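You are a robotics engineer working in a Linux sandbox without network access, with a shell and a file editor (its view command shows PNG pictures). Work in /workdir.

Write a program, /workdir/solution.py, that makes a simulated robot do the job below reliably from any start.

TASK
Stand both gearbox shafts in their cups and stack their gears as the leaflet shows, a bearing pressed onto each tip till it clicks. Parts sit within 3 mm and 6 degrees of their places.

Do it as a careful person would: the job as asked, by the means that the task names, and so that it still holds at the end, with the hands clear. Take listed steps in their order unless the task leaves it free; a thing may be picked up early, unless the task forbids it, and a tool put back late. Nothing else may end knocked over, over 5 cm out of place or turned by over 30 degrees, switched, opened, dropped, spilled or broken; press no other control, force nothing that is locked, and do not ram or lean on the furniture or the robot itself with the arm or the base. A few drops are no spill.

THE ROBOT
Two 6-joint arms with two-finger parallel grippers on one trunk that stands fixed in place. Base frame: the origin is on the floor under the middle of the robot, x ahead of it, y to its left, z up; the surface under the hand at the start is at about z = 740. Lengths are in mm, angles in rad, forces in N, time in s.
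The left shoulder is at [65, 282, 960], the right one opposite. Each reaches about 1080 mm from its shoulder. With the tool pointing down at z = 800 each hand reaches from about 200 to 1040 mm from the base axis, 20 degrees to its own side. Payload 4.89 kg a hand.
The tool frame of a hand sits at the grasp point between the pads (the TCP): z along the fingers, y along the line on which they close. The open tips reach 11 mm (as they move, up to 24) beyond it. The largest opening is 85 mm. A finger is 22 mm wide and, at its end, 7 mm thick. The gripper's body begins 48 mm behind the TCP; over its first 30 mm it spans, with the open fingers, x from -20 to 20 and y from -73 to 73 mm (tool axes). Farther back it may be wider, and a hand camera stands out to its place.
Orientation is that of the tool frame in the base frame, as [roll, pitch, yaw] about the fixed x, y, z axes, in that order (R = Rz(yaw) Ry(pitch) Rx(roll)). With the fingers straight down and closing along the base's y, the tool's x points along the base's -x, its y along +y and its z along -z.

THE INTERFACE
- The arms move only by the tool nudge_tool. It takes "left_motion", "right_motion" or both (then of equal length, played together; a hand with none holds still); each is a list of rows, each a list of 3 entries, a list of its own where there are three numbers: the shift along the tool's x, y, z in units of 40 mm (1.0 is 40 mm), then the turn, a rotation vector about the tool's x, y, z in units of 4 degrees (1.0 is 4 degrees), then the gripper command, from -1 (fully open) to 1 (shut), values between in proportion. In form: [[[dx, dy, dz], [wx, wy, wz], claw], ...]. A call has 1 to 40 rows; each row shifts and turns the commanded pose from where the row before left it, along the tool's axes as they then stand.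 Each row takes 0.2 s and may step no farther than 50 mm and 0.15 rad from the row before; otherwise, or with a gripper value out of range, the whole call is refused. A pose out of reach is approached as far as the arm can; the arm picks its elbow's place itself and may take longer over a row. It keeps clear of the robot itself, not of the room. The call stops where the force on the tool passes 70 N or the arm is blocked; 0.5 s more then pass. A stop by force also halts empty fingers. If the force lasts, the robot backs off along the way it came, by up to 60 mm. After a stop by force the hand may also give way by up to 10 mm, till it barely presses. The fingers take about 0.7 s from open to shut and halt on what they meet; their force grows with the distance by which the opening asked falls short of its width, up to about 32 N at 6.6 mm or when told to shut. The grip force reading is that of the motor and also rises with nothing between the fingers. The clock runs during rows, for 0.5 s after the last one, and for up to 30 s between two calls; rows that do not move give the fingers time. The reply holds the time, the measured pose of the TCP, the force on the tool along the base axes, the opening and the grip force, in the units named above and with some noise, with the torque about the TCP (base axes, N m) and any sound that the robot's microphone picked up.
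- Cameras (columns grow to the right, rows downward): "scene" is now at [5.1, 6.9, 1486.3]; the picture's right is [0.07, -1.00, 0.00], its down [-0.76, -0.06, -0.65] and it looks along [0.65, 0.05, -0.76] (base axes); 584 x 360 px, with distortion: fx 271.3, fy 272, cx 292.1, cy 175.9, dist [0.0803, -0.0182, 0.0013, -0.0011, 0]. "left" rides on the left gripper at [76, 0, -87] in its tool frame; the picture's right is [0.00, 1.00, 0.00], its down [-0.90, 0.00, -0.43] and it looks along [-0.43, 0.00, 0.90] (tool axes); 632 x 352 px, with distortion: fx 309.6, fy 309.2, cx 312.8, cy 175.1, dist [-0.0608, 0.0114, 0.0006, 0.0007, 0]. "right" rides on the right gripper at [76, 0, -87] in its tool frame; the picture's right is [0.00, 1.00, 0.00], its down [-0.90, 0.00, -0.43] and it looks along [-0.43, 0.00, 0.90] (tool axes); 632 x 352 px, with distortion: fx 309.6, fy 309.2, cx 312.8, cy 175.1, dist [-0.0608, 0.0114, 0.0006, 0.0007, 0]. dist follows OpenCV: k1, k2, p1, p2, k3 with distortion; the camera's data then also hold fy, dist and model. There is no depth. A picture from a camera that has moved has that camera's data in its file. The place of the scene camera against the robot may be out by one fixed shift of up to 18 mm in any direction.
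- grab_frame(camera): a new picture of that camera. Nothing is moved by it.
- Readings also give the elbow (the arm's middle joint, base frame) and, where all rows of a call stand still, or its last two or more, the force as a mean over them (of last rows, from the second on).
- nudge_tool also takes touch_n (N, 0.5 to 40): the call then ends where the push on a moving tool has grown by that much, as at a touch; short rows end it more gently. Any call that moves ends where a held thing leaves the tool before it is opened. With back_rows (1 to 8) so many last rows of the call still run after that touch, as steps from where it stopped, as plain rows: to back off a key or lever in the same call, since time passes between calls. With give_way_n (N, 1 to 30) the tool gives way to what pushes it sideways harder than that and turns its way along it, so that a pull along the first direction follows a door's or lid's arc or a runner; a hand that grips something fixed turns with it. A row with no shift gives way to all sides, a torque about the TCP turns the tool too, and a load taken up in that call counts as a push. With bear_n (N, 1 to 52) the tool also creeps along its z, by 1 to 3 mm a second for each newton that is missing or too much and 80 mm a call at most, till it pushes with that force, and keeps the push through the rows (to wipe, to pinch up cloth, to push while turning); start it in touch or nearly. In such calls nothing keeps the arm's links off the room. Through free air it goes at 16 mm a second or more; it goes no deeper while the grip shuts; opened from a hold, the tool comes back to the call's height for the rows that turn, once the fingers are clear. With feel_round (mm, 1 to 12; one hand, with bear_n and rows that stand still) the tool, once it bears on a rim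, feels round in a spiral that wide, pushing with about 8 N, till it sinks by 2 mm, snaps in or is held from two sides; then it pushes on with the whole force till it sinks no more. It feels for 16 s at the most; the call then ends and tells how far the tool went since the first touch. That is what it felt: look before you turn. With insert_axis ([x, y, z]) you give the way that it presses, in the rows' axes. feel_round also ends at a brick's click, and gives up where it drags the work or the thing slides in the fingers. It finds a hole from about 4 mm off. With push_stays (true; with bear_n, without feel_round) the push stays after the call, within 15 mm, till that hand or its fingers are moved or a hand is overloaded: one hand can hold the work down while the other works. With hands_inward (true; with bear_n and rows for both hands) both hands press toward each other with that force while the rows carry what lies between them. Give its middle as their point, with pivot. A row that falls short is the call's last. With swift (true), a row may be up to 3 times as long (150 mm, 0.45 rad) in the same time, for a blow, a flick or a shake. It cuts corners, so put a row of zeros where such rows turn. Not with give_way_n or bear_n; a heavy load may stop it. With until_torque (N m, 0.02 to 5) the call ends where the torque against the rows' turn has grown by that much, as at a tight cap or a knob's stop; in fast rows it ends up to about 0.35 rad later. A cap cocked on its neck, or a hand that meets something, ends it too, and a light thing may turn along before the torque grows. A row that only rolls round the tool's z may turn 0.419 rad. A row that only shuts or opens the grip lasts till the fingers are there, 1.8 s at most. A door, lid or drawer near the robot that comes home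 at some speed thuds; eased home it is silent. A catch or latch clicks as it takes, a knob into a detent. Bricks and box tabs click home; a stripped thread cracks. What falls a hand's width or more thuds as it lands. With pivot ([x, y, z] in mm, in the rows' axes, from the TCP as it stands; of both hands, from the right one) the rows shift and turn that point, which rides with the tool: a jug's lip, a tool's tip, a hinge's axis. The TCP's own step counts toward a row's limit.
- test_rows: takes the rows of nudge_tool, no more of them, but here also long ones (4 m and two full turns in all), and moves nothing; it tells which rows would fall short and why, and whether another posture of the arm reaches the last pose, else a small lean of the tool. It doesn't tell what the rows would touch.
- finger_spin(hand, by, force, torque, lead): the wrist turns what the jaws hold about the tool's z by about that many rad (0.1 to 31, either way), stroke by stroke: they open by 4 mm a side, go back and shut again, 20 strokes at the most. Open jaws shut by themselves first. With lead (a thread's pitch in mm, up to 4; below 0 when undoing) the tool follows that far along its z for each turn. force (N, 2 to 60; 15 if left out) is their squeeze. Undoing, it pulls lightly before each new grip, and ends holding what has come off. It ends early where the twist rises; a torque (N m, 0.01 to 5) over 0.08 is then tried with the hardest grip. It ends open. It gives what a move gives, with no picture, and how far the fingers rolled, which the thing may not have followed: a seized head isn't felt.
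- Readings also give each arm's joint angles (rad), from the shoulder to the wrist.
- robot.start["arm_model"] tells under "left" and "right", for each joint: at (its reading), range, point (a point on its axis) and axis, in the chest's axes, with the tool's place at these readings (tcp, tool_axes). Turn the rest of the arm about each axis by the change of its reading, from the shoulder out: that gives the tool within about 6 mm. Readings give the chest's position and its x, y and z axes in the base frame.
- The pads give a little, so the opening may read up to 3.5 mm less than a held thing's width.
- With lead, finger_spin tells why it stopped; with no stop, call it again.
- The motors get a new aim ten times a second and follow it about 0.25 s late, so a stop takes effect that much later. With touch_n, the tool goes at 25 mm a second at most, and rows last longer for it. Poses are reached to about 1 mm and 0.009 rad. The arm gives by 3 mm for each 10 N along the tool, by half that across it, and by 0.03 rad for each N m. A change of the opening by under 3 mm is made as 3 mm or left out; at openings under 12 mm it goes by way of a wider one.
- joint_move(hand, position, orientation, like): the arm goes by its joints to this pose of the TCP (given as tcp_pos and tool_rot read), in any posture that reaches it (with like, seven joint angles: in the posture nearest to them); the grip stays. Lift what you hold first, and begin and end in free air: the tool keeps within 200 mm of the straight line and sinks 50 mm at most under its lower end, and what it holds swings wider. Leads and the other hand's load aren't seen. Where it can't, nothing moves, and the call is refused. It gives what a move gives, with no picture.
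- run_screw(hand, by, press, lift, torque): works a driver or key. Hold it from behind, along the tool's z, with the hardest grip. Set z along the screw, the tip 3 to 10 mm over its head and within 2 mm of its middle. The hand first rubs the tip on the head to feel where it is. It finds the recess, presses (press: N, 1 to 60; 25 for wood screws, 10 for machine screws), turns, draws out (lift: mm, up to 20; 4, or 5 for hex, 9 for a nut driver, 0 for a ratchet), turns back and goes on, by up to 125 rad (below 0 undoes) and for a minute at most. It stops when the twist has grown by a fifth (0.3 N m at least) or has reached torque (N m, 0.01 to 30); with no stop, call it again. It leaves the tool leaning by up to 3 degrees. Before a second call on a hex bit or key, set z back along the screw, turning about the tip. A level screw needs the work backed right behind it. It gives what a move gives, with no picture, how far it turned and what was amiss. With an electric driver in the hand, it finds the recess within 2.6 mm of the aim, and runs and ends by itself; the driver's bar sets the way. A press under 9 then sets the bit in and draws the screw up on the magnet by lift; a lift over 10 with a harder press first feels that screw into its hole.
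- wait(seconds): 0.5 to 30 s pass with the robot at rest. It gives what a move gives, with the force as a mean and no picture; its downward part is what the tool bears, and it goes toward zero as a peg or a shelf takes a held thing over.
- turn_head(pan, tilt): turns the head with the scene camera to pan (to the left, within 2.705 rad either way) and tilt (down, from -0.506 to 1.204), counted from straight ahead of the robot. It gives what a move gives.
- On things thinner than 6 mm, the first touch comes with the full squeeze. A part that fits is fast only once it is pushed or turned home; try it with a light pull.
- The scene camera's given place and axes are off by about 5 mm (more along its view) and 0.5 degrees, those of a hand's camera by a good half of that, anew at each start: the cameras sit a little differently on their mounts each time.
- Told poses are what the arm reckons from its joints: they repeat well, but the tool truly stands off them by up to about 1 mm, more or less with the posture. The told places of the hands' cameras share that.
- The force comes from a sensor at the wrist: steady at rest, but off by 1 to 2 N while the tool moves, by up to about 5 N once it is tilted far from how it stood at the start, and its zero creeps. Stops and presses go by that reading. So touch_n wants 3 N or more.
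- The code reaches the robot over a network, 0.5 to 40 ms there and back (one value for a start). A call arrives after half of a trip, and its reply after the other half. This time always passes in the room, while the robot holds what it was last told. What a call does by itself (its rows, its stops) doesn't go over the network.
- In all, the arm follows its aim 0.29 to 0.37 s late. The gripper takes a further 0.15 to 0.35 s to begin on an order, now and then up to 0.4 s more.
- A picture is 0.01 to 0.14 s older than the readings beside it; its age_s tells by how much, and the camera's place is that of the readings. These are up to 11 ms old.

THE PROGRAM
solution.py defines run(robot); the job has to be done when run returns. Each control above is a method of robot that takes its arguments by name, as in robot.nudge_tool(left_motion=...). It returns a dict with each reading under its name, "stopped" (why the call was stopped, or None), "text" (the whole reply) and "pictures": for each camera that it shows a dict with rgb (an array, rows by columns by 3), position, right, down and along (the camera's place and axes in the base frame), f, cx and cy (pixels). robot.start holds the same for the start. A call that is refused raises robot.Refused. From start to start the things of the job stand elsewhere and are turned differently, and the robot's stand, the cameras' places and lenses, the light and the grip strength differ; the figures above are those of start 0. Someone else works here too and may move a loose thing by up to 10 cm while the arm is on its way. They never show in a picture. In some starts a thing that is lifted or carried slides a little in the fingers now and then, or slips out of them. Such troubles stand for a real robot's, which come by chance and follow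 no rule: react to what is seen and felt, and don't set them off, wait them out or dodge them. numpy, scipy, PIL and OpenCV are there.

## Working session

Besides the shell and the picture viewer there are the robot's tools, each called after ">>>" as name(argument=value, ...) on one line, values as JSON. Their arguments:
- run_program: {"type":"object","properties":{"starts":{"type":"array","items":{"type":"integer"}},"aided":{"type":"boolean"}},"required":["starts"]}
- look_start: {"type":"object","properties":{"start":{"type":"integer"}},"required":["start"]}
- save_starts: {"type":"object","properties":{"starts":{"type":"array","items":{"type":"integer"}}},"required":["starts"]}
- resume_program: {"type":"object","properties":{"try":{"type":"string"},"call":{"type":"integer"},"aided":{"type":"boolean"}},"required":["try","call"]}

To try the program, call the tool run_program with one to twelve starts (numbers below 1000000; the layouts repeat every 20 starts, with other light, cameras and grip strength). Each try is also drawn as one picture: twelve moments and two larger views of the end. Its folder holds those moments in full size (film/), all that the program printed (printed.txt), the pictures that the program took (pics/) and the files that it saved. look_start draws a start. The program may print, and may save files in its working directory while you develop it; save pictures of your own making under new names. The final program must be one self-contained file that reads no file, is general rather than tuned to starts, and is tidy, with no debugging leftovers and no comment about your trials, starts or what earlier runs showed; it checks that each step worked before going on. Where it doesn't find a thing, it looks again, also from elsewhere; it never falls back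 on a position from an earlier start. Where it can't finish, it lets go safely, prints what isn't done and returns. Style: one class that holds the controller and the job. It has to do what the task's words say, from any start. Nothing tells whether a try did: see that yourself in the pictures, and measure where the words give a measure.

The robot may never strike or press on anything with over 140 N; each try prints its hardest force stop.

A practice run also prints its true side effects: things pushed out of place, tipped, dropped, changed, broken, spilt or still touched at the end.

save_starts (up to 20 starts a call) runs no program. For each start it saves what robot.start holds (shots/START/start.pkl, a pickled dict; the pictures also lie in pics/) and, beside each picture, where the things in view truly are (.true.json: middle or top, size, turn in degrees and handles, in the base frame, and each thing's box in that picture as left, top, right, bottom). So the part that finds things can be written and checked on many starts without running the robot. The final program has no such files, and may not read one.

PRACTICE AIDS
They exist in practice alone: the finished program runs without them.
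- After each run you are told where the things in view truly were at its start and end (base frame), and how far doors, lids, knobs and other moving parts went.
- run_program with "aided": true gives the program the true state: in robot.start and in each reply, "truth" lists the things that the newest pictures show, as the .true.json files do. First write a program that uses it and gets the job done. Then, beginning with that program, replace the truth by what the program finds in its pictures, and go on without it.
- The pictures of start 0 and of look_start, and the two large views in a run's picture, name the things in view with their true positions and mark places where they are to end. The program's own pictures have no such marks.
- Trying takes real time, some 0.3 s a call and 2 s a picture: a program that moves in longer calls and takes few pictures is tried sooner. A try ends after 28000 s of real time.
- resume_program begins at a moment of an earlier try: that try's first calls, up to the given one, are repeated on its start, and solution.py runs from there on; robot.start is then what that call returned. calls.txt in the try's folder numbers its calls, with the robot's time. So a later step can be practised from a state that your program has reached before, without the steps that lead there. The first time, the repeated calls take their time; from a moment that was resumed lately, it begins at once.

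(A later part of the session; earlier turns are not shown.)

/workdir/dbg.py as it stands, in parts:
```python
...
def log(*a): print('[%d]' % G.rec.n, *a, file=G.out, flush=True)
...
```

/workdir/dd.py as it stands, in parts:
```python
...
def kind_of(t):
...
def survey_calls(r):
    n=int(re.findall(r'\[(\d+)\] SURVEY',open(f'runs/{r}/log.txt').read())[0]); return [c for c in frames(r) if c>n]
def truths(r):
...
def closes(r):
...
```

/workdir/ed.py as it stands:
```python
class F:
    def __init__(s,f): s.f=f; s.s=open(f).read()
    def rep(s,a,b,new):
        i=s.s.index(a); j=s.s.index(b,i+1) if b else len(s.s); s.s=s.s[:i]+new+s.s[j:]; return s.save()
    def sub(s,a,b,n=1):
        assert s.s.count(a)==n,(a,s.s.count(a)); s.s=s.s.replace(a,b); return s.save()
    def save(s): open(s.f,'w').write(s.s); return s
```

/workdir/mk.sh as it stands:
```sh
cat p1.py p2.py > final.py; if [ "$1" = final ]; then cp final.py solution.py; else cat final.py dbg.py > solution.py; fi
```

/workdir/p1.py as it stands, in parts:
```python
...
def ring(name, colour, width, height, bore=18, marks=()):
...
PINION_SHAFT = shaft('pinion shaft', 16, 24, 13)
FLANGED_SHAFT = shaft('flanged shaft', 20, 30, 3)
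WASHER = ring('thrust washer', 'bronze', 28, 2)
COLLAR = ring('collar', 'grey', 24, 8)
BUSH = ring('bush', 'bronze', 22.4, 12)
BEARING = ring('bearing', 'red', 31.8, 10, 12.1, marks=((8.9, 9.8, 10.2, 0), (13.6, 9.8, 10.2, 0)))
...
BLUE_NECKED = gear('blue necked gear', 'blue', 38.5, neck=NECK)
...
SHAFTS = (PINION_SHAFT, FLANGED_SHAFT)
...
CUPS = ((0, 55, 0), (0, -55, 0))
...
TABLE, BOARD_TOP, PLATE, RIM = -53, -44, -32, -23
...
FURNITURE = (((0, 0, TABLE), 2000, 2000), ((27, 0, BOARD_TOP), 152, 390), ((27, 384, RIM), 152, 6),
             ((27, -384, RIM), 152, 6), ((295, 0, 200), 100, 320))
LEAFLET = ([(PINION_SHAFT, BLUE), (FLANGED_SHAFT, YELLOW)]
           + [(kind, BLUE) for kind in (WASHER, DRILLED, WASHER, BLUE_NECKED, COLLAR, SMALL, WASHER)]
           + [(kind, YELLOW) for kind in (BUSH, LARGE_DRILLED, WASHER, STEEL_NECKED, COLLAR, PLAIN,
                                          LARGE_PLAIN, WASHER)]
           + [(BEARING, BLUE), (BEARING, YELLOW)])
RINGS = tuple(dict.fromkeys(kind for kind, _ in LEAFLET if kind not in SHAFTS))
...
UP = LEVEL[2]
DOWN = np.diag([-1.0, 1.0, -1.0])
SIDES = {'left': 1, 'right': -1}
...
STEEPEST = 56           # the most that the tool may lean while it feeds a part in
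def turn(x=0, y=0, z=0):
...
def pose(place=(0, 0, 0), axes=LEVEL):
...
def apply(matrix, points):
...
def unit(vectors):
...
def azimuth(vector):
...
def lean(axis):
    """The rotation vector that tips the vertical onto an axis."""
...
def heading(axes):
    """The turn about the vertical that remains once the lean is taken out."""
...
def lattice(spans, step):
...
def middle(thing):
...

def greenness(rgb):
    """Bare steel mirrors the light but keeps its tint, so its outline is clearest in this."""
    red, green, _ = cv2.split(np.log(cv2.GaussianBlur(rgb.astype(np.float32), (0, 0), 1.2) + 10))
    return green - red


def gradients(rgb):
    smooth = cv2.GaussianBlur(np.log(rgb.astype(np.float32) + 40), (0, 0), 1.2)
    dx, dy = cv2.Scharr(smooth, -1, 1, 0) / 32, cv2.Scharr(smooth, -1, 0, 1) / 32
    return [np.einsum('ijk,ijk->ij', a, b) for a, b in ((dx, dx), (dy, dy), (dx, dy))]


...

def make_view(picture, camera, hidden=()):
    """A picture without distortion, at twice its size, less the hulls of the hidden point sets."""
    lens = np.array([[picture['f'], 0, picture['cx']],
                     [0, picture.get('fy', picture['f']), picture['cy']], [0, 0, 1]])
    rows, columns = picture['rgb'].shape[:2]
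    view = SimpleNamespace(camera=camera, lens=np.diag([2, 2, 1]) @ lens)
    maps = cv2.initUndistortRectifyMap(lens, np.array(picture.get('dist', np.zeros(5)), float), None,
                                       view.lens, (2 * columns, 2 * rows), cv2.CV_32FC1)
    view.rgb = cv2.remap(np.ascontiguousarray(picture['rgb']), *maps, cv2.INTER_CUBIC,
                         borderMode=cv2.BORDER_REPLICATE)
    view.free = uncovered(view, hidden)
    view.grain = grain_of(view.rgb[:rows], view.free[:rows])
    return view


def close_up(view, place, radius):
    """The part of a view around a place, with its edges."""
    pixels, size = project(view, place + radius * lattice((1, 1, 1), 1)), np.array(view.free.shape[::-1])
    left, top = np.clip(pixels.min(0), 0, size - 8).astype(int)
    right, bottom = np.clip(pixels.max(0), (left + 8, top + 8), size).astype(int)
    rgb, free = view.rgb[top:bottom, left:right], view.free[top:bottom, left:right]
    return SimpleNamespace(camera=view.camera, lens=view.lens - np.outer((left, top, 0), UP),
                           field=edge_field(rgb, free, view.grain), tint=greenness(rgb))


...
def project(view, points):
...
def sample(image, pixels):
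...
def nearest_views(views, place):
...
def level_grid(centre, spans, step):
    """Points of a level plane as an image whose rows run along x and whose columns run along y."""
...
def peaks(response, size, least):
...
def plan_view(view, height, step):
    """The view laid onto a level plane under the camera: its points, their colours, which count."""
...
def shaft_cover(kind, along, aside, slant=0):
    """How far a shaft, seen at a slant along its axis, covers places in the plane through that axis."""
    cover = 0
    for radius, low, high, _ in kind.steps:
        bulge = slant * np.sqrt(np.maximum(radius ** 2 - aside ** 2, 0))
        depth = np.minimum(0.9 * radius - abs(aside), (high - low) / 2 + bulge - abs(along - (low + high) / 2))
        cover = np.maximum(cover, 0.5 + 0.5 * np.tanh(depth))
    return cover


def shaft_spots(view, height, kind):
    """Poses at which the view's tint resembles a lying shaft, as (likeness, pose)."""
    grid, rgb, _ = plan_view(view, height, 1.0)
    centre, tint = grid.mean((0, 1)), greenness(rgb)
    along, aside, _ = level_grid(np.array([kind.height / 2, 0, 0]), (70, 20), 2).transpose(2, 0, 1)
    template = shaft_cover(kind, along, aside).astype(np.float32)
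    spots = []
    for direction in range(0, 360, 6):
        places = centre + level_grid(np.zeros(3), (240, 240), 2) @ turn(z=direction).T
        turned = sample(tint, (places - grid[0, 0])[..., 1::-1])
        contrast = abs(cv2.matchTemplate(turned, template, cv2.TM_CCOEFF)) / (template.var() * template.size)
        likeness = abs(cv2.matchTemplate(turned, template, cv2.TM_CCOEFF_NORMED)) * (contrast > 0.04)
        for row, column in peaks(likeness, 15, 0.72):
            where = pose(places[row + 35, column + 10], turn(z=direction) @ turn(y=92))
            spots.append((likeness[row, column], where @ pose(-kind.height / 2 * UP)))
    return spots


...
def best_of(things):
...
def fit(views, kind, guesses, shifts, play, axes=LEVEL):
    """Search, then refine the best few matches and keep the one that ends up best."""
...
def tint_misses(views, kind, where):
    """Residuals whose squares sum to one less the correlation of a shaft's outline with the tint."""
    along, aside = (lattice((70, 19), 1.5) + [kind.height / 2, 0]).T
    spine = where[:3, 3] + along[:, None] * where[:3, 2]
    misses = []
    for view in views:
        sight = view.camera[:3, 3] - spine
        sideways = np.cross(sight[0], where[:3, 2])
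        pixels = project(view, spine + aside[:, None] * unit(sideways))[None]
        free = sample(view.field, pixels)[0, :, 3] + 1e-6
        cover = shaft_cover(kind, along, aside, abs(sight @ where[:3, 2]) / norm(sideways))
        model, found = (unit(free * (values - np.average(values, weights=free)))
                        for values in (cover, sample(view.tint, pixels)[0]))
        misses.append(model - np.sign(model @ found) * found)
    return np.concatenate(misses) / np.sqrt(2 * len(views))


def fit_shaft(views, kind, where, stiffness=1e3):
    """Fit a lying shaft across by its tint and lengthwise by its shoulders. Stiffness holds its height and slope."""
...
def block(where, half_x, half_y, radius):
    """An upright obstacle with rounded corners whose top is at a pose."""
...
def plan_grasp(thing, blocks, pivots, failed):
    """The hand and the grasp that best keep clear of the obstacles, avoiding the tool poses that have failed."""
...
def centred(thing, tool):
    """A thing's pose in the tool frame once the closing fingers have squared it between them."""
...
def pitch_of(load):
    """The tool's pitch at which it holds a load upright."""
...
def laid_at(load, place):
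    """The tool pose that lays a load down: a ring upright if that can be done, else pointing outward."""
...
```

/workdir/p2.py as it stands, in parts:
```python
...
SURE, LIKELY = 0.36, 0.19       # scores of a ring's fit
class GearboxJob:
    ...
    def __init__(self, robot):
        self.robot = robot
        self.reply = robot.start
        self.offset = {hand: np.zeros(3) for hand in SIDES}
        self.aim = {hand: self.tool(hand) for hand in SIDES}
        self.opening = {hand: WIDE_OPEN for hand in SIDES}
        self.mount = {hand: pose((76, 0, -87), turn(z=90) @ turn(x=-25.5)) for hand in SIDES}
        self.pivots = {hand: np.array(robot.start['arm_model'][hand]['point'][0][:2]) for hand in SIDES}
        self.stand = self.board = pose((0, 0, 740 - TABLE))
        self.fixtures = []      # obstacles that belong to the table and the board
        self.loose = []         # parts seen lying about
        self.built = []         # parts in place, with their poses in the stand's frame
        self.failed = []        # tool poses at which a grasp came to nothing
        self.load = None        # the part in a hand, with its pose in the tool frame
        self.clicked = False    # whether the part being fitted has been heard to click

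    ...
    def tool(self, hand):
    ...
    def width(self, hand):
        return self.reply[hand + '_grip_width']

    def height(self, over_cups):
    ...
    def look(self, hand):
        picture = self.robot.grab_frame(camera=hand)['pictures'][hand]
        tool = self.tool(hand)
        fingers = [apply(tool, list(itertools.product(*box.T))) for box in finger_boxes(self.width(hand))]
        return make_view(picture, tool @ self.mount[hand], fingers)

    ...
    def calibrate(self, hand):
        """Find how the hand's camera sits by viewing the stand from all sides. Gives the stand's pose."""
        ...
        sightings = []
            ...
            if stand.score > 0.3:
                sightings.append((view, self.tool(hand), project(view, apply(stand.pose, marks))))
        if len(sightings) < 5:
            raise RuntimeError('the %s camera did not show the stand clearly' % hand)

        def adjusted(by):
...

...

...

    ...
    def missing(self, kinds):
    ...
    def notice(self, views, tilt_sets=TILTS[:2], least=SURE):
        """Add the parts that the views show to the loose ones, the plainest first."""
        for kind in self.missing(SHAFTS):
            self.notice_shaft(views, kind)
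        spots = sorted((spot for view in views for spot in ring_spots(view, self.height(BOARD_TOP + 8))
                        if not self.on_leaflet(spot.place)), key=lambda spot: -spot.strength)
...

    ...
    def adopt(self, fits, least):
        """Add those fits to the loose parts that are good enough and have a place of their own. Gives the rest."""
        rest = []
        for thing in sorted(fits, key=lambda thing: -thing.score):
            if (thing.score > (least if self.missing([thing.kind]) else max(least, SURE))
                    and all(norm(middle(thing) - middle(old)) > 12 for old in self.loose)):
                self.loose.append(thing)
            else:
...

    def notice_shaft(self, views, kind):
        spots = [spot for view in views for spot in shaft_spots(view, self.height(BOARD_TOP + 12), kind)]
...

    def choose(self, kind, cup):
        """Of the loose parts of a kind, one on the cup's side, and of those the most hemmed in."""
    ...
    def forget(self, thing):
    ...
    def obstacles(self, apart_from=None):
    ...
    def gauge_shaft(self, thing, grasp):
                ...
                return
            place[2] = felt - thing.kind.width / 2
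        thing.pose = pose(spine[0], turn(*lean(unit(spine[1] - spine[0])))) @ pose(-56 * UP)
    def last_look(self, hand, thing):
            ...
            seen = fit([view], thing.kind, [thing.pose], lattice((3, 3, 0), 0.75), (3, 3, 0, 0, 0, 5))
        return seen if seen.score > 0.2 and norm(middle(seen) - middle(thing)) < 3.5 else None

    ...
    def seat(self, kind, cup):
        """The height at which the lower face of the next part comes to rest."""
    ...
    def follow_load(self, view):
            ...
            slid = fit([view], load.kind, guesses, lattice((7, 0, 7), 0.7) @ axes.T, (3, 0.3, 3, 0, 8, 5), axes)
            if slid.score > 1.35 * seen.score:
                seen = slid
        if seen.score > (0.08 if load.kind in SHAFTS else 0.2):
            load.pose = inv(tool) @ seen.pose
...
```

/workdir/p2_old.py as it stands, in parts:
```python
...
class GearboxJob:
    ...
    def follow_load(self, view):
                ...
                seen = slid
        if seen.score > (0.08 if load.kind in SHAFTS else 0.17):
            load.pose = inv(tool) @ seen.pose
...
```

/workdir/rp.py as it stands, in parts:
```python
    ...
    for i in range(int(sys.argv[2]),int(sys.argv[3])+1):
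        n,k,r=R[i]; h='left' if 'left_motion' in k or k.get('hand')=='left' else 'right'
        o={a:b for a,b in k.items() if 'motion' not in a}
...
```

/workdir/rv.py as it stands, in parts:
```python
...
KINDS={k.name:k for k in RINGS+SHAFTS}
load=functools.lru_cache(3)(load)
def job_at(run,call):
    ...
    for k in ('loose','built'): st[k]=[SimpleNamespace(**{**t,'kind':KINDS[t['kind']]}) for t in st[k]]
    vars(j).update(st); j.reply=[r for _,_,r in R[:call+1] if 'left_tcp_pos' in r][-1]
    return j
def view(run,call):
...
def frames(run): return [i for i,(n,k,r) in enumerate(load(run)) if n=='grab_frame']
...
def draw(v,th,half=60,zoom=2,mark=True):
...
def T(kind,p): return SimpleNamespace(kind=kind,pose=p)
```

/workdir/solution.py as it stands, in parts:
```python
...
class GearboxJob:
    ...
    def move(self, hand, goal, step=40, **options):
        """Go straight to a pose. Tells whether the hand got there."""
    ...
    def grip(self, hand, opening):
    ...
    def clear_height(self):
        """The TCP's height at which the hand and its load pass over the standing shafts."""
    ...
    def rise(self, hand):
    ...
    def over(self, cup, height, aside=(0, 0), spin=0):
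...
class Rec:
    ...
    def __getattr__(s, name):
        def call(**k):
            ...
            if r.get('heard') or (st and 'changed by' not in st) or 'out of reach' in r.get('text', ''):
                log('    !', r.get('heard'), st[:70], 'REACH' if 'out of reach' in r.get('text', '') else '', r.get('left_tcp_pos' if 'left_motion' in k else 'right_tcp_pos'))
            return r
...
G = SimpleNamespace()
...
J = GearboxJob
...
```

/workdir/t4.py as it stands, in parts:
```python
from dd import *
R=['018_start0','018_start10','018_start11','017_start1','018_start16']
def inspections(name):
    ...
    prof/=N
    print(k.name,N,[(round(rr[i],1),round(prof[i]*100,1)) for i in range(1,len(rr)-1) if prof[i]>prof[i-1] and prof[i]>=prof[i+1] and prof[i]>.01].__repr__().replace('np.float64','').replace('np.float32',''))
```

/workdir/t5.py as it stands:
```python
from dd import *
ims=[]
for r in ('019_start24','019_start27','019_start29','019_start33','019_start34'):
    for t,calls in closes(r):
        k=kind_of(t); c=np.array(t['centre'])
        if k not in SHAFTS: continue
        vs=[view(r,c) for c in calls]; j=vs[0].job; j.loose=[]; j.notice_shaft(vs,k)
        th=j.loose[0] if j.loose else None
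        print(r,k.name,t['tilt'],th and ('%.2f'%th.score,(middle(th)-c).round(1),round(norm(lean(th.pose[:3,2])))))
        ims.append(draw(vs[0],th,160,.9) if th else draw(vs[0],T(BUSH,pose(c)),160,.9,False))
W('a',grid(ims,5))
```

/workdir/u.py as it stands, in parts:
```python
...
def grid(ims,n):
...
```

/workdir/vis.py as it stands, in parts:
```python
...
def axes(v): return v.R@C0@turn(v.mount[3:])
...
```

```bash
cd /workdir && python - <<'E'
from ed import F
f=F('p1.py')
f.rep("def greenness(","def gradients(",'''def tint_of(rgb):
    return np.diff(np.log(cv2.GaussianBlur(rgb.astype(np.float32), (0, 0), 1.2) + 10))


def steel_tint(view, stand):
    """The tint that steel has for a camera: a little warmer than the stand's plate."""
    plate = sample(view.rgb, project(view, apply(stand, level_grid(PLATE * UP, (25, 20), 1))))
    return np.median(tint_of(plate), (0, 1)) - np.float32([0.05, 0.033])


def steeliness(rgb, steel):
    """Bare steel mirrors the light but keeps its tint, so its outline is clearest in this."""
    return np.exp(-(norm(tint_of(rgb) - steel, axis=2) / 0.07) ** 2)


''')
f.sub("def make_view(picture, camera, hidden=()):","def make_view(picture, camera, steel=0, hidden=()):")
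f.sub("view = SimpleNamespace(camera=camera, lens=np.diag([2, 2, 1]) @ lens)","view = SimpleNamespace(camera=camera, lens=np.diag([2, 2, 1]) @ lens, steel=steel)")
f.sub("tint=greenness(rgb))","tint=steeliness(rgb, view.steel))")
f.sub("    grid, rgb, _ = plan_view(view, height, 1.0)\n    centre, tint = grid.mean((0, 1)), greenness(rgb)","    grid, rgb, free = plan_view(view, height, 1.0)\n    centre, tint = grid.mean((0, 1)), steeliness(rgb, view.steel) * free")
f.rep("        contrast = abs(","            where = pose(places[row",'''        contrast = cv2.matchTemplate(turned, template, cv2.TM_CCOEFF) / (template.var() * template.size)
        likeness = cv2.matchTemplate(turned, template, cv2.TM_CCOEFF_NORMED) * (contrast > 0.25)
        for row, column in peaks(likeness, 15, 0.5):
''')
f.sub("model - np.sign(model @ found) * found","model - found")
g=F('p2.py')
g.sub("tool @ self.mount[hand], fingers)","tool @ self.mount[hand], self.steel[hand], fingers)")
g.sub("        self.pivots =","        self.steel = {hand: 0 for hand in SIDES}\n        self.pivots =")
g.sub("""                sightings.append((view, self.tool(hand), project(view, apply(stand.pose, marks))))
""","""                sightings.append((view, self.tool(hand), project(view, apply(stand.pose, marks))))
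                self.steel[hand] = steel_tint(view, stand.pose)
""")
g.rep("    def notice_shaft(","    def choose(",'''    def notice_shafts(self, views):
        spots = [spot for view in views for spot in shaft_spots(view, self.height(BOARD_TOP + 12))]
        fits = []
        for _, where in sorted(spots, key=lambda spot: -spot[0]):
            centre = apply(where, PINION_SHAFT.height / 2 * UP)
            near = nearest_views(views, centre)
            if near and len(fits) < 30 and sum(norm(centre - middle(old)) < 30 for old in fits) < 6:
                fits += [fit_shaft(near, kind, where, 1e-3) for kind in SHAFTS]
        self.adopt(fits, 0.15)

''')
g.sub('''        for kind in self.missing(SHAFTS):
            self.notice_shaft(views, kind)
''','''        if self.missing(SHAFTS):
            self.notice_shafts(views)
''')
f.sub("def shaft_spots(view, height, kind):","def shaft_spots(view, height, kind=PINION_SHAFT):")
r=F('rv.py')
r.sub("    vars(j).update(st);","    if 'steel' not in st and not getattr(job_at,'busy',0): st['steel']=steel_of(run)\n    vars(j).update(st);")
r.s+='''
@functools.lru_cache(None)
def steel_of(r):
    job_at.busy=1; n=min(int(re.findall(r'state(\\d+)',f)[0]) for f in glob.glob(f'runs/{r}/state*.pkl')); fr=[c for c in frames(r) if c<=n]
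    vs={h:view(r,[c for c in fr[:-12] if load(r)[c][1]['camera']==h][-1]) for h in SIDES}; job_at.busy=0
    return {h:steel_tint(v,v.job.stand) for h,v in vs.items()}
'''; r.save()
t=F('t5.py')
t.sub("j.notice_shaft(vs,k)","j.notice_shafts(vs)").sub("th=j.loose[0] if j.loose else None","th=min(j.loose,key=lambda t:norm(middle(t)-c),default=None); print([(t.kind.name[:3],round(t.score,2)) for t in j.loose],end=' ')")
E
sh mk.sh; python t5.py | sed 's/np.float64//g; s/array//g'
```

```text
[('pin', (0.4)), ('fla', (0.26))] 019_start24 pinion shaft 94 ('0.40', ([ 0.2, -0.3,  1.2]), 102)
[('fla', (0.46)), ('pin', (0.3))] 019_start24 flanged shaft 92 ('0.46', ([-0.5,  0. ,  1. ]), 95)
[('pin', (0.46)), ('fla', (0.31))] 019_start27 pinion shaft 98 ('0.31', ([-2.8,  1.2,  3. ]), 103)
[('fla', (0.56)), ('pin', (0.45))] 019_start27 flanged shaft 92 ('0.56', ([ 1.5, -0.6, -0.8]), 93)
[('fla', (0.52)), ('pin', (0.5))] 019_start29 pinion shaft 94 ('0.50', ([0.3, 0.4, 0.7]), 97)
[('fla', (0.55)), ('pin', (0.38))] 019_start29 flanged shaft 98 ('0.55', ([-0.3,  0.7,  0.4]), 100)
[('pin', (0.29))] 019_start33 pinion shaft 94 ('0.29', ([0.2, 1.1, 2.1]), 98)
[] 019_start33 flanged shaft 109 None
[('pin', (0.48)), ('fla', (0.24))] 019_start34 pinion shaft 94 ('0.24', ([0.6, 0.1, 1.1]), 100)
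[('pin', (0.43)), ('fla', (0.25))] 019_start34 flanged shaft 96 ('0.43', ([-1.6,  0.6,  1.7]), 103)
```

```bash
cd /workdir && cat > t8.py <<'E'
from dd import *
ims=[]
for r in ('019_start27','019_start34'):
    for t,calls in closes(r):
        k=kind_of(t); c=np.array(t['centre'])
        if k not in SHAFTS: continue
        vs=[view(r,c) for c in calls]; j=vs[0].job; j.loose=[]; F_=[]; j.adopt=lambda f,l:F_.extend(f); j.notice_shafts(vs)
        print(r,k.name,' '.join('%s %.2f d%d y%d |'%(f.kind.name[:3],f.score,norm(middle(f)-c),azimuth(f.pose[:3,2])) for f in sorted(F_,key=lambda f:-f.score)[:9]))
        ims+=[draw(vs[0],best_of(f for f in F_ if f.kind is kk and norm(middle(f)-c)<30),160,1.1) for kk in SHAFTS]
W('a',grid(ims,4))
E
python t8.py
```

```text
019_start27 pinion shaft pin 0.46 d118 y-88 | fla 0.44 d117 y-88 | fla 0.42 d118 y-88 | pin 0.40 d117 y-88 | pin 0.35 d2 y-24 | pin 0.34 d2 y-25 | fla 0.31 d4 y-25 | fla 0.30 d4 y-24 | pin 0.29 d119 y90 |
019_start27 flanged shaft fla 0.56 d1 y-89 | fla 0.52 d2 y-89 | pin 0.48 d3 y-89 | pin 0.45 d119 y-25 | pin 0.45 d4 y-89 | pin 0.33 d4 y90 | fla 0.32 d121 y-26 | fla 0.29 d6 y91 | pin 0.26 d121 y152 |
019_start34 pinion shaft pin 0.48 d64 y-10 | fla 0.47 d65 y-10 | pin 0.47 d64 y-10 | fla 0.46 d65 y-10 | pin 0.31 d1 y39 | pin 0.31 d1 y39 | pin 0.29 d65 y170 | fla 0.24 d1 y39 | fla 0.23 d65 y171 |
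019_start34 flanged shaft pin 0.43 d2 y-8 | pin 0.43 d2 y-8 | fla 0.43 d2 y-8 | fla 0.43 d2 y-8 | pin 0.31 d1 y171 | pin 0.27 d66 y40 | pin 0.27 d65 y40 | fla 0.25 d67 y40 | fla 0.25 d66 y40 |
```

```bash
cd /workdir && cat > t9.py <<'E'
from dd import *
import pickle,os,final as S
if not os.path.exists('shafts.pkl'):
    C=[]
    def add(r,vs,t,where):
        C.append((r,kind_of(t).name,t,where,[SimpleNamespace(**{k:getattr(v,k) for k in('camera','lens','steel','rgb','free','grain')}) for v in vs]))
    for r in ('019_start24','019_start27','019_start29','019_start33','019_start34'):
        for t,calls in closes(r):
            k=kind_of(t)
            if k not in SHAFTS or t['tilt']>105: continue
            vs=[view(r,c) for c in calls]; j=vs[0].job; j.loose=[]; F_=[]; j.adopt=lambda f,l:F_.extend(f); j.notice_shafts(vs)
            add(r,vs,t,best_of(f for f in F_ if f.kind is k and norm(middle(f)-t['centre'])<30).pose)
    for r in sorted(d[5:] for d in glob.glob('runs/01[89]_*') if glob.glob(d+'/state*')):
        n=min(int(re.findall(r'state(\d+)',f)[0]) for f in glob.glob(f'runs/{r}/state*.pkl')); sv=[view(r,c) for c in [c for c in frames(r) if c<=n][-12:]]
        for th in job_at(r,0).loose:
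            if th.kind in SHAFTS:
                vs=nearest_views(sv,middle(th)); add(r,vs,[t for t in vs[0].truth if t['name']==th.kind.name][0],th.pose)
    pickle.dump(C,open('shafts.pkl','wb'))
C=pickle.load(open('shafts.pkl','rb'))
def cover_with(fac,off):
    def shaft_cover(kind, along, aside, slant=0):
        cover = 0
        for radius, low, high, _ in kind.steps:
            bulge = slant * np.sqrt(np.maximum(radius ** 2 - aside ** 2, 0))
            depth = np.minimum(fac * radius+off - abs(aside), (high - low) / 2 + bulge - abs(along - (low + high) / 2))
            cover = np.maximum(cover, 0.5 + 0.5 * np.tanh(depth))
        return cover
    return shaft_cover
for fac,off in ((.9,0),(1,0)):
    S.shaft_cover=cover_with(fac,off); O=[]
    for r,kn,t,where,vs in C:
        k=KINDS[kn]; o=[]
        for kk in (k,SHAFTS[k is SHAFTS[0]]):
            th=fit_shaft(vs,kk,where,1e-3); m=tint_misses([close_up(v,middle(th),85) for v in vs],kk,th.pose); o+=[1-m@m,th.score-.4+m@m]
            if kk is k: e=[*(middle(th)-t['centre']),norm(lean(th.pose[:3,2]))-t['tilt']]
        O.append([k is SHAFTS[0],o[0],o[0]-o[2],o[1],o[1]-o[3]]+e)
    O=np.array(O); print(fac,'corr dcorr edge dedge ex ey ez etilt')
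    for p in (1,0): print(np.percentile(O[O[:,0]==p][:,1:],(0,50,100),axis=0))
E
python t9.py
```

```text
0.9 corr dcorr edge dedge ex ey ez etilt
[[ 0.81  0.01  0.06 -0.03 -2.01 -1.38  0.86  1.4 ]
 [ 0.91  0.07  0.1   0.02  0.65  0.05  1.75  2.46]
 [ 0.95  0.08  0.14  0.07  1.41  1.51  3.14  8.48]]
[[ 0.8  -0.03  0.11 -0.01 -2.61 -0.63 -0.27  0.52]
 [ 0.87 -0.02  0.15  0.03 -0.06  0.49  1.66  4.5 ]
 [ 0.9   0.02  0.27  0.08  1.41  1.75  3.44  7.51]]
1 corr dcorr edge dedge ex ey ez etilt
[[ 0.82  0.03  0.07 -0.01 -1.16 -1.33 -0.48  1.31]
 [ 0.92  0.08  0.12  0.03  0.47  0.02  1.09  2.38]
 [ 0.96  0.11  0.18  0.11  1.23  1.48  2.03  7.14]]
[[ 0.83 -0.03  0.12 -0.01 -2.63 -0.58 -1.76  1.16]
 [ 0.88 -0.02  0.17  0.02 -0.52  0.33  1.6   4.57]
 [ 0.92  0.04  0.27  0.1   1.46  1.63  2.56  7.46]]
```

```bash
cd /workdir && cat > t10.py <<'E'
from dd import *
import pickle
C=pickle.load(open('shafts.pkl','rb')); ims=[]
for k in SHAFTS:
    acc=0;acc2=0;N=0
    for r,kn,t,where,vs in C[9:]:
        if kn!=k.name: continue
        v=vs[0]; c=apply(where,59*UP); where=pose((*c[:2],t['centre'][2]),turn(z=azimuth(where[:3,2]))@turn(y=t['tilt']))@pose(-59*UP)
        where=fit_shaft([v],k,where).pose
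        al,asd=np.meshgrid(np.arange(-10,130,.2),np.arange(-20,20,.2)); side=unit(np.cross(v.camera[:3,3]-where[:3,3],where[:3,2]))
        px=project(v,where[:3,3]+al[...,None]*where[:3,2]+asd[...,None]*side)
        acc=acc+sample(steeliness(v.rgb,v.steel),px); acc2=acc2+sample(v.rgb,px)*1.; N+=1
    acc/=N; print(k.name,[(a,round(float(acc[:,int((a+10)*5)].sum()*.2),1)) for a in (8,15,22,28,32,36,40,46,55,70,90,110)])
    for im in (np.dstack([acc*255]*3).astype(np.uint8),(acc2/N).astype(np.uint8)):
        for rad,lo,hi,_ in k.steps: cv2.rectangle(im,(int((lo+10)*5),int((20-rad)*5)),(int((hi+10)*5),int((20+rad)*5)),(255,0,255))
        ims.append(im)
W('a',grid(ims,2))
E
python t10.py
```

```text
pinion shaft [(8, 14.1), (15, 13.9), (22, 14.3), (28, 15.8), (32, 23.8), (36, 23.9), (40, 23.8), (46, 15.3), (55, 15.6), (70, 15.4), (90, 15.3), (110, 10.2)]
flanged shaft [(8, 16.4), (15, 16.6), (22, 17.0), (28, 20.9), (32, 15.7), (36, 15.7), (40, 15.7), (46, 16.2), (55, 17.0), (70, 17.3), (90, 17.2), (110, 10.8)]
```

View /workdir/v/a.png

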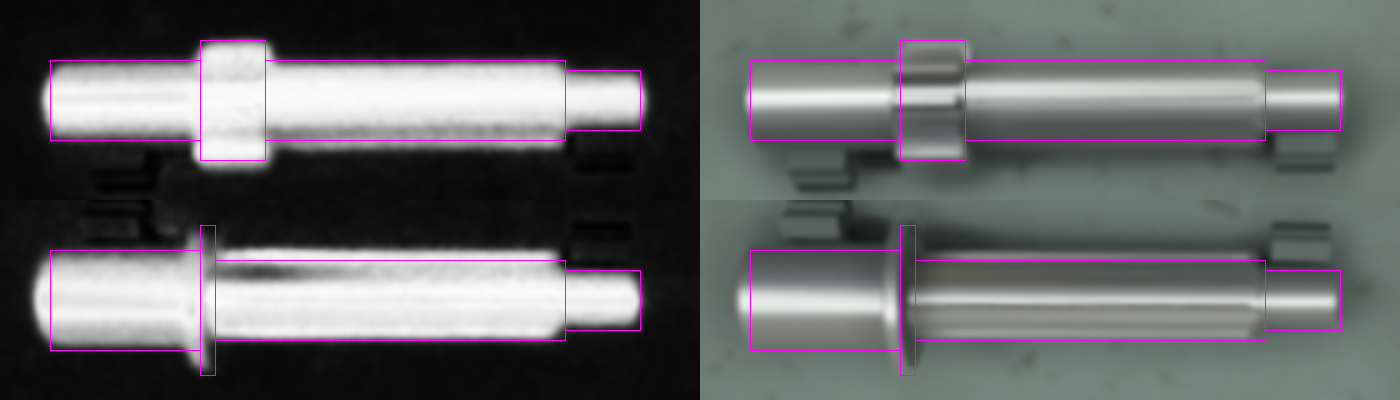

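```bash
cd /workdir && python - <<'E'
from ed import F
f=F('p1.py')
f.rep('''    """How far a shaft, seen at a slant''','''        cover = np.maximum(cover''','''    """How far a shaft, seen at a slant along its axis, covers places in the plane through that axis.

    Its smooth lengths look thinner than they are, since their flanks mirror the ground.
    """
    cover = 0
    for (radius, low, high, _), shown in zip(kind.steps, (0.85, 1 if kind is PINION_SHAFT else 0.85, 1.05, 0.85)):
        bulge = slant * np.sqrt(np.maximum(radius ** 2 - aside ** 2, 0))
        depth = np.minimum(shown * radius - abs(aside), (high - low) / 2 + bulge - abs(along - (low + high) / 2))
''')
F('t9.py').sub("((.9,0),(1,0))","((1,0),)").sub("S.shaft_cover=cover_with(fac,off); ","")
E
sh mk.sh; python t9.py;  python t5.py | sed 's/np.float64//g; s/array//g'
```

```text
1 corr dcorr edge dedge ex ey ez etilt
[[ 0.83  0.02  0.06  0.01 -1.24 -1.34 -0.15  1.5 ]
 [ 0.94  0.06  0.12  0.03  0.36  0.07  1.21  2.28]
 [ 0.95  0.07  0.16  0.08  1.19  1.44  2.4   7.33]]
[[ 0.83 -0.    0.11 -0.01 -2.56 -0.31 -2.34  2.77]
 [ 0.92  0.01  0.15  0.02 -0.69  0.1   1.75  4.16]
 [ 0.94  0.04  0.25  0.1   1.42  1.86  2.99  7.11]]
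[('pin', (0.42)), ('fla', (0.28))] 019_start24 pinion shaft 94 ('0.42', ([ 0. , -0.3,  0.1]), 101)
[('fla', (0.49)), ('pin', (0.3))] 019_start24 flanged shaft 92 ('0.49', ([-0.4, -0.2,  1.3]), 95)
[('fla', (0.5)), ('pin', (0.38))] 019_start27 pinion shaft 98 ('0.38', ([-0.7, -0.1, -0.1]), 101)
[('fla', (0.55)), ('pin', (0.52))] 019_start27 flanged shaft 92 ('0.55', ([ 1.5, -0.4, -2.9]), 94)
[('fla', (0.54)), ('pin', (0.52))] 019_start29 pinion shaft 94 ('0.52', ([0.4, 0.5, 0. ]), 97)
[('fla', (0.58)), ('fla', (0.42))] 019_start29 flanged shaft 98 ('0.58', ([-0.2,  0.7,  0.1]), 100)
[('pin', (0.31))] 019_start33 pinion shaft 94 ('0.31', ([-0.1,  1.1,  0.6]), 99)
[] 019_start33 flanged shaft 109 None
[('fla', (0.55)), ('pin', (0.3))] 019_start34 pinion shaft 94 ('0.30', ([-0.8, -0.9, -0. ]), 100)
[('fla', (0.48)), ('pin', (0.3))] 019_start34 flanged shaft 96 ('0.48', ([-2.2,  0.5,  1.5]), 102)
```

```bash
cd /workdir && python - <<'E'
from ed import F
f=F('p1.py')
f.sub("        free = sample(view.field, pixels)[0, :, 3] + 1e-6\n","        weights = stress * sample(view.field, pixels)[0, :, 3] + 1e-6\n")
f.sub("unit(free * (values - np.average(values, weights=free)))","unit(weights * (values - np.average(values, weights=weights)))")
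f.sub("    misses = []\n    for view in views:\n        sight","    stress = np.where(abs(along - 37) < 9, 2.5, 1)      # here the two shafts differ most\n    misses = []\n    for view in views:\n        sight")
E
sh mk.sh; python t9.py;  python t5.py | sed 's/np.float64//g; s/array//g'
```

```text
1 corr dcorr edge dedge ex ey ez etilt
[[ 0.88  0.03  0.09  0.02 -0.67 -1.23 -0.58  1.01]
 [ 0.95  0.06  0.12  0.05  0.17 -0.04  0.99  1.96]
 [ 0.96  0.09  0.16  0.1   1.01  1.48  2.19  5.93]]
[[ 0.84  0.02  0.11 -0.01 -1.81 -0.07 -0.86  1.41]
 [ 0.9   0.03  0.17  0.04 -0.23  0.57  0.96  4.72]
 [ 0.92  0.07  0.3   0.12  1.23  2.    2.23  6.49]]
[('pin', (0.48)), ('fla', (0.29))] 019_start24 pinion shaft 94 ('0.48', ([ 0.1,  0.1, -0.7]), 99)
[('fla', (0.53)), ('pin', (0.33))] 019_start24 flanged shaft 92 ('0.53', ([0.1, 0.1, 1.1]), 93)
[('fla', (0.47)), ('pin', (0.43))] 019_start27 pinion shaft 98 ('0.43', ([-0.6,  0.2, -0.4]), 101)
[('pin', (0.54)), ('fla', (0.51))] 019_start27 flanged shaft 92 ('0.51', ([ 2.1,  1.4, -4.5]), 93)
[('fla', (0.54)), ('pin', (0.53))] 019_start29 pinion shaft 94 ('0.53', ([0.3, 0.5, 0.2]), 97)
[('fla', (0.62)), ('fla', (0.43)), ('pin', (0.21))] 019_start29 flanged shaft 98 ('0.62', ([-0.1,  0.8, -0.7]), 99)
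[('pin', (0.39))] 019_start33 pinion shaft 94 ('0.39', ([-0.1,  1.1, -0. ]), 95)
[] 019_start33 flanged shaft 109 None
[('fla', (0.5)), ('pin', (0.41))] 019_start34 pinion shaft 94 ('0.41', ([-0.3, -0.4,  0. ]), 98)
[('fla', (0.5)), ('pin', (0.39))] 019_start34 flanged shaft 96 ('0.50', ([-1.3,  0.4,  0.1]), 100)
```

```bash
cd /workdir && python - <<'E'
from ed import F
g=F('p2.py')
g.sub('''            if (thing.score > (least if self.missing([thing.kind]) else max(least, SURE))
                    and all(norm(middle(thing) - middle(old)) > 12 for old in self.loose)):
''','''            wanted = self.missing([thing.kind]) or thing.kind in RINGS and thing.score > SURE
            if wanted and thing.score > least and all(norm(middle(thing) - middle(old)) > 12 for old in self.loose):
''')
g.sub("place[2] = felt - thing.kind.width / 2","place[2] = felt - SPLINE_RADIUS")
F('p1.py').sub("WASHER = ring(","SPLINE_RADIUS = 8.4\nWASHER = ring(")
E
sh mk.sh; cat > t11.py <<'E'
from dd import *
import collections
A=collections.defaultdict(list);B=collections.defaultdict(list)
for r in ['018_start0','018_start10','018_start11','017_start1','018_start16']:
    txt=open(f'runs/{r}/log.txt').read()
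    for n,name,c,l in re.findall(r'\[(\d+)\] last_look  -> <(.*?) \[(.*?)\] lean\[(.*?)\]',txt):
        k=KINDS[name]; v=view(r,int(n)); c=np.array(c.split(),float); p=pose(c,turn(*np.array(l.split(),float)))@pose(-k.height/2*UP)
        f=(lambda p: fit_shaft([v],k,p)) if k in SHAFTS else lambda p: fit([v],k,[p],lattice((3,3,0),.75),(3,3,0,0,0,5))
        th=f(p); A[name].append([th.score,max(f(pose(d)@p).score for d in ((9,0,0),(0,9,0),(-25,0,0))),norm(middle(th)-c)])
    for n,name,c,l,e in re.findall(r'\[(\d+)\] follow_load v -> None <(.*?) \[(.*?)\] lean\[(.*?)\] s\S+ err\[(.*?)\]',txt):
        k=KINDS[name]
        if k in SHAFTS: continue
        v=view(r,int(n)); inh=np.array(re.findall(r'pick  -> True .* in hand \[(.*?)\]',txt[:txt.index('[%s] follow_load'%n)])[-1].split(),float); tr=np.array(c.split(),float)-np.array(e.split(),float)
        where=pose(apply(v.tool,inh))@pose(-k.height/2*UP); axes=v.tool[:3,:3]
        seen = fit([v], k, [where], lattice((1, 0, 0), 0.5) @ axes.T, (1, 0.3, 0, 0, 0, 5), axes)
        centre = pose(middle(seen), axes)
        guesses = [centre @ pose(axes=turn(y=pitch)) @ inv(centre) @ where for pitch in (0, -8, 8, -16, 16)]
        slid = fit([v], k, guesses, lattice((7, 0, 7), 0.7) @ axes.T, (3, 0.3, 3, 0, 8, 5), axes)
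        sh=min((t for t in v.truth if t['name'] in('pinion shaft','flanged shaft')),key=lambda t:norm(t['centre']-tr)); stp=np.array(re.findall(r'\[%s\] follow_stand v -> \S+ \[(.*?)\]'%n,txt)[0].split(),float)
        cup=stp+v.job.stand[:3,:3]@CUPS[sh['name']!='pinion shaft']
        B[name].append([seen.score,slid.score/seen.score,*(middle(slid)-middle(seen))[::2],(apply(v.tool,inh)-tr-cup+sh['centre'])[0],(middle(seen)-tr-cup+sh['centre'])[0]])
for n in A:
    a=np.array(A[n]); b=np.array(B[n] or [[0]*6]); print(re.sub(' +',' ','%s LL min %.2f false %.2f d %.1f | hand min %.2f ratio %s dxz %s xerr pick %.1f/%.1f seen %.1f/%.1f'%(n[:12],a[:,0].min(),a[:,1].max(),a[:,2].max(),b[:,0].min(),np.percentile(b[:,1],(50,100)),np.median(b[:,2:4],0),b[:,4].mean(),b[:,4].std(),b[:,5].mean(),b[:,5].std())))
E
python t11.py
```

```text
pinion shaft LL min 0.46 false 0.51 d 2.2 | hand min 0.00 ratio [0. 0.] dxz [0. 0.] xerr pick 0.0/0.0 seen 0.0/0.0
flanged shaf LL min 0.38 false 0.30 d 0.6 | hand min 0.00 ratio [0. 0.] dxz [0. 0.] xerr pick 0.0/0.0 seen 0.0/0.0
thrust washe LL min 0.34 false 0.12 d 0.1 | hand min 0.29 ratio [1.08 1.22] dxz [ 0.38 -0.57] xerr pick 0.2/0.3 seen 0.4/0.4
drilled gear LL min 0.63 false 0.13 d 0.1 | hand min 0.58 ratio [0.99 1.05] dxz [ 0.49 -0.65] xerr pick 0.7/0.3 seen 0.7/0.3
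blue necked LL min 0.34 false 0.12 d 0.2 | hand min 0.39 ratio [0.99 1.08] dxz [-0.38 0.41] xerr pick 1.2/0.6 seen 1.2/0.6
collar LL min 0.24 false 0.12 d 0.3 | hand min 0.25 ratio [1.12 1.33] dxz [-0.75 0.94] xerr pick 0.8/0.6 seen 0.8/0.7
small gear LL min 0.60 false 0.11 d 0.0 | hand min 0.58 ratio [1.03 1.1 ] dxz [ 0.13 -0.13] xerr pick 0.3/0.6 seen 0.4/0.6
bush LL min 0.31 false 0.12 d 0.2 | hand min 0.18 ratio [1.31 1.74] dxz [ 0.74 -1.5 ] xerr pick 0.7/0.3 seen 1.0/0.3
large drille LL min 0.69 false 0.06 d 0.1 | hand min 0.47 ratio [1.06 1.19] dxz [0.02 0.15] xerr pick 0.1/0.4 seen 0.2/0.4
steel necked LL min 0.26 false 0.16 d 0.1 | hand min 0.31 ratio [1. 1.22] dxz [ 0.32 -0.21] xerr pick 0.0/0.5 seen 0.5/0.5
plain gear LL min 0.36 false 0.08 d 0.1 | hand min 0.36 ratio [0.99 1.03] dxz [ 0.2 -0.31] xerr pick 0.6/0.3 seen 0.6/0.3
large plain LL min 0.40 false 0.11 d 0.1 | hand min 0.30 ratio [1.02 1.16] dxz [-0.45 0.51] xerr pick 0.3/0.3 seen 0.3/0.4
bearing LL min 0.32 false 0.08 d 0.2 | hand min 0.00 ratio [0. 0.] dxz [0. 0.] xerr pick 0.0/0.0 seen 0.0/0.0
```

```bash
cd /workdir && python - <<'E'
from ed import F
F('p1.py').sub("'bronze', 22.4, 12)","'bronze', 22, 12)").sub("'grey', 24, 8)","'grey', 24.3, 8)")
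F('p2.py').sub("seen.score > 0.2 and norm","seen.score > 0.17 and norm").sub("SHAFTS else 0.2):","SHAFTS else 0.17):")
from rp import load
import re
for r in ['018_start0','018_start10']:
    print([(k[:6],load(r)[int(n)][2][('left' if 'left_motion' in load(r)[int(n)][1] else 'right')+'_grip_width']) for n,k in re.findall(r'\[(\d+)\] pick  -> True <(bush|collar|bearing|pin|fla)',open(f'runs/{r}/log.txt').read())])
E
sh mk.sh; python t11.py | grep -E "bush|collar"
```

```text
[('pin', 16.4), ('fla', 16.4), ('collar', 23.6), ('bush', 22.4), ('collar', 24.0), ('bearin', 31.6), ('bearin', 31.6)]
[('pin', 16.4), ('fla', 16.0), ('collar', 23.9), ('bush', 22.5), ('collar', 23.9), ('collar', 23.5), ('bearin', 31.9), ('bearin', 31.9)]
collar LL min 0.24 false 0.12 d 0.4 | hand min 0.23 ratio [1.11 1.61] dxz [ 0.79 -2.08] xerr pick 0.8/0.6 seen 0.8/0.7
bush LL min 0.37 false 0.14 d 0.4 | hand min 0.17 ratio [1.05 1.77] dxz [-0.92 1.16] xerr pick 0.7/0.3 seen 0.8/0.3
```

```bash
cd /workdir && python - <<'E'
from ed import F
F('p1.py').sub("'bronze', 22, 12)","'bronze', 22.2, 12)").sub("'grey', 24.3, 8)","'grey', 24, 8)")
F('p2.py').sub('''            if slid.score > 1.35 * seen.score:
                seen = slid
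''','''            shifted = norm(project(view, middle(slid)) - project(view, apply(tool, middle(load)))) > 6
            tipped = slid.pose[:3, 2] @ where[:3, 2] < 0.995
            if (shifted or tipped) and slid.score > 1.3 * seen.score:
                seen = slid
''')
E
sh mk.sh; cat > t12.py <<'E'
from dd import *
for r in ('018_start0','018_start16','019_start23','019_start26','019_start28'):
    j=job_at(r,0); j.board=j.stand; j.fixtures=[block(j.board @ pose(top), a,b, 0) for top,a,b in FURNITURE]+j.fixtures[4:]; s=r
    for kind,cup in LEAFLET:
        th=j.choose(kind,cup)
        if not th: continue
        t0=time.process_time(); g=plan_grasp(th,j.obstacles(th),j.pivots,[]); t0=time.process_time()-t0
        if g.cost>2 or kind in SHAFTS: s+=' | %s %s y%d l%d r%.1f c%.0f %.1fs'%(kind.name[:8],g.hand[0],heading(g.tool[:3,:3]@DOWN),norm(lean(-g.tool[:3,2])),g.room,g.cost,t0)
        j.forget(th); j.built.append(SimpleNamespace(kind=kind, cup=cup, pose=pose(CUPS[cup] + j.seat(kind, cup) * UP)))
    print(s)
# turning over
j.loose=[]
for kind,p in ((BLUE_NECKED,pose((520,150,760),turn(x=180))),(BUSH,pose((470,150,751.1),turn(z=-100)@turn(y=90))),(PINION_SHAFT,pose((520,-150,752),turn(z=170)@turn(y=94))),(WASHER,pose((470,150,740)))):
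    th=T(kind,p@pose((0,0,0))); th.pose[0,3]-=60
    for i in range(3):
        t0=time.process_time(); g=plan_grasp(th,j.obstacles(),j.pivots,[]); t0=time.process_time()-t0; ld=SimpleNamespace(kind=kind,hand=g.hand,pose=centred(th,g.tool))
        print(kind.name,g.hand,'y%d l%s r%.1f c%.0f pitch %.0f %.1fs'%(heading(g.tool[:3,:3]@DOWN),lean(-g.tool[:3,2]),g.room,g.cost,pitch_of(ld),t0),middle(ld))
        if abs(pitch_of(ld))<STEEPEST: break
        tl=laid_at(ld,np.array([440,200*SIDES[g.hand],740+kind.steps[kind in SHAFTS][0]])); th=T(kind,tl@ld.pose); print('   laid',heading(tl[:3,:3]@DOWN).round(),lean(-tl[:3,2]),th.pose[:3,2])
E
python t12.py
```

```text
018_start0 | pinion s l y89 l47 r3.1 c3 0.0s | flanged  r y-89 l47 r0.2 c17 0.1s | collar l y0 l0 r3.9 c3 0.1s | bush r y0 l28 r4.7 c5 0.1s | collar r y90 l0 r3.3 c5 0.2s | plain ge r y0 l0 r4.8 c3 0.1s | bearing r y0 l0 r3.3 c2 0.1s
018_start16 | pinion s l y89 l46 r1.7 c10 0.1s | flanged  r y-89 l47 r0.5 c16 0.1s | collar r y59 l0 r4.5 c5 0.3s | steel ne r y0 l14 r4.2 c10 0.6s | collar r y0 l45 r-53.5 c1387 3.5s | bearing l y0 l0 r4.8 c3 0.1s | bearing r y45 l0 r4.9 c4 0.1s
019_start23 | pinion s l y89 l47 r2.9 c4 0.0s | flanged  r y-89 l46 r0.8 c14 0.1s | collar l y90 l0 r5.0 c6 0.2s | collar r y0 l0 r4.5 c4 0.2s | plain ge r y0 l0 r4.5 c3 0.1s | bearing l y0 l14 r3.1 c13 1.1s | bearing r y0 l0 r5.0 c3 0.1s
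019_start26 | pinion s l y89 l47 r1.7 c10 0.1s | flanged  r y-89 l47 r0.3 c16 0.1s | collar l y0 l0 r4.0 c3 0.1s | steel ne r y75 l14 r3.1 c12 0.7s | collar r y0 l0 r4.1 c3 0.2s | plain ge r y0 l14 r3.2 c11 1.3s | bearing l y0 l0 r3.2 c3 0.2s | bearing r y0 l0 r4.4 c3 0.2s
019_start28 | pinion s l y89 l46 r2.2 c8 0.1s | flanged  r y-89 l47 r1.0 c13 0.1s | drilled  l y-30 l0 r4.5 c3 0.2s | collar l y0 l0 r5.0 c3 0.1s | large dr r y0 l14 r4.4 c10 0.9s | collar l y0 l0 r4.3 c4 0.3s | large pl r y0 l14 r3.7 c10 0.5s | bearing l y0 l0 r4.1 c3 0.2s | bearing r y59 l0 r3.4 c2 0.1s
blue necked gear left y45 l[-42.43  42.43   0.  ] r3.8 c54 pitch -120 0.0s [-3.46  0.   20.42]
   laid 90.0 [30. -0.  0.] [ 0.  1. -0.]
blue necked gear left y90 l[-45.   0.   0.] r16.6 c22 pitch -45 0.1s [-2.83  0.   15.59]
bush right y-102 l[45.04 -3.96  0.  ] r3.5 c28 pitch -45 0.1s [-4.5   0.   19.82]
pinion shaft right y-10 l[ 0. -0.  0.] r3.6 c31 pitch 94 0.0s [-4.99  0.   18.35]
   laid 90.0 [-4.  0.  0.] [-0. -1. -0.]
pinion shaft right y-90 l[47. -0.  0.] r3.3 c1 pitch -43 0.0s [-0.29  0.   20.86]
thrust washer left y0 l[ 0. -0.  0.] r1.2 c17 pitch -0 3.4s [ 0.    0.   23.46]
```

```bash
cd /workdir && python - <<'E'
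import pickle
P={i:[round(float(x)) for x in pickle.load(open(f'shots/{i}/start.pkl','rb'))['left_tcp_pos']] for i in range(20)}
from rp import load
print(P[2],load('019_start22')[0][2]['left_tcp_pos'])
open('drops.py','w').write('''
# ======== practice: let parts go on purpose ========
STARTS = %r
def arm_drops(layouts, chance, kinds=None):
    _line_up = J.line_up
    def line_up(j, cup, height):
        lay = min(STARTS, key=lambda i: norm(np.subtract(STARTS[i], j.robot.start['left_tcp_pos'])))
        if not hasattr(G, 'rng'): G.rng = np.random.default_rng(int(j.mount['left'][2, 3] * -1000)); G.done = set()
        kind, hand = j.load.kind, j.load.hand
        first = len(j.built) not in G.done; G.done.add(len(j.built))
        if lay in layouts and first and G.rng.random() < (kinds or {}).get(kind, chance):
            j.rise(hand); goal = j.over(cup, height); goal[2, 3] = j.clear_height(); u = G.rng.uniform(0.0, 0.9)
            if kind not in SHAFTS and G.rng.random() < 0.5: goal = goal @ pose(axes=turn(y=G.rng.uniform(0, 50)))
            def loose_play(hand, steps, **o):
                k = int(u * max(len(steps) - 3, 1))
                rows = [[(s[:3, 3] / 40).tolist(), (np.degrees(Rotation.from_matrix(s[:3, :3]).as_rotvec()) / 4).tolist(), 1 if i < k else 1 - 2 * (kind.width + 12) / 85] for i, s in enumerate(steps[:k + 2])]
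                j.reply = j.robot.nudge_tool(**{hand + '_motion': rows}); return True
            j.play = loose_play; j.move(hand, goal); del j.play
            j.grip(hand, kind.width + 12); j.grip(hand, 0); log('DROP', kind.name, '%%.2f' %% u); return False
        return _line_up(j, cup, height)
    J.line_up = line_up
'''%P)
E
sh mk.sh; cat drops.py >> solution.py; echo "arm_drops((5, 7, 9, 18), 0.35, {PINION_SHAFT: .6, FLANGED_SHAFT: .6, BLUE_NECKED: .6, STEEL_NECKED: .6})" >> solution.py; python -c "import solution"
```

```text
[649, 328, 1043] [685.9, 264.1, 1038.2]
```

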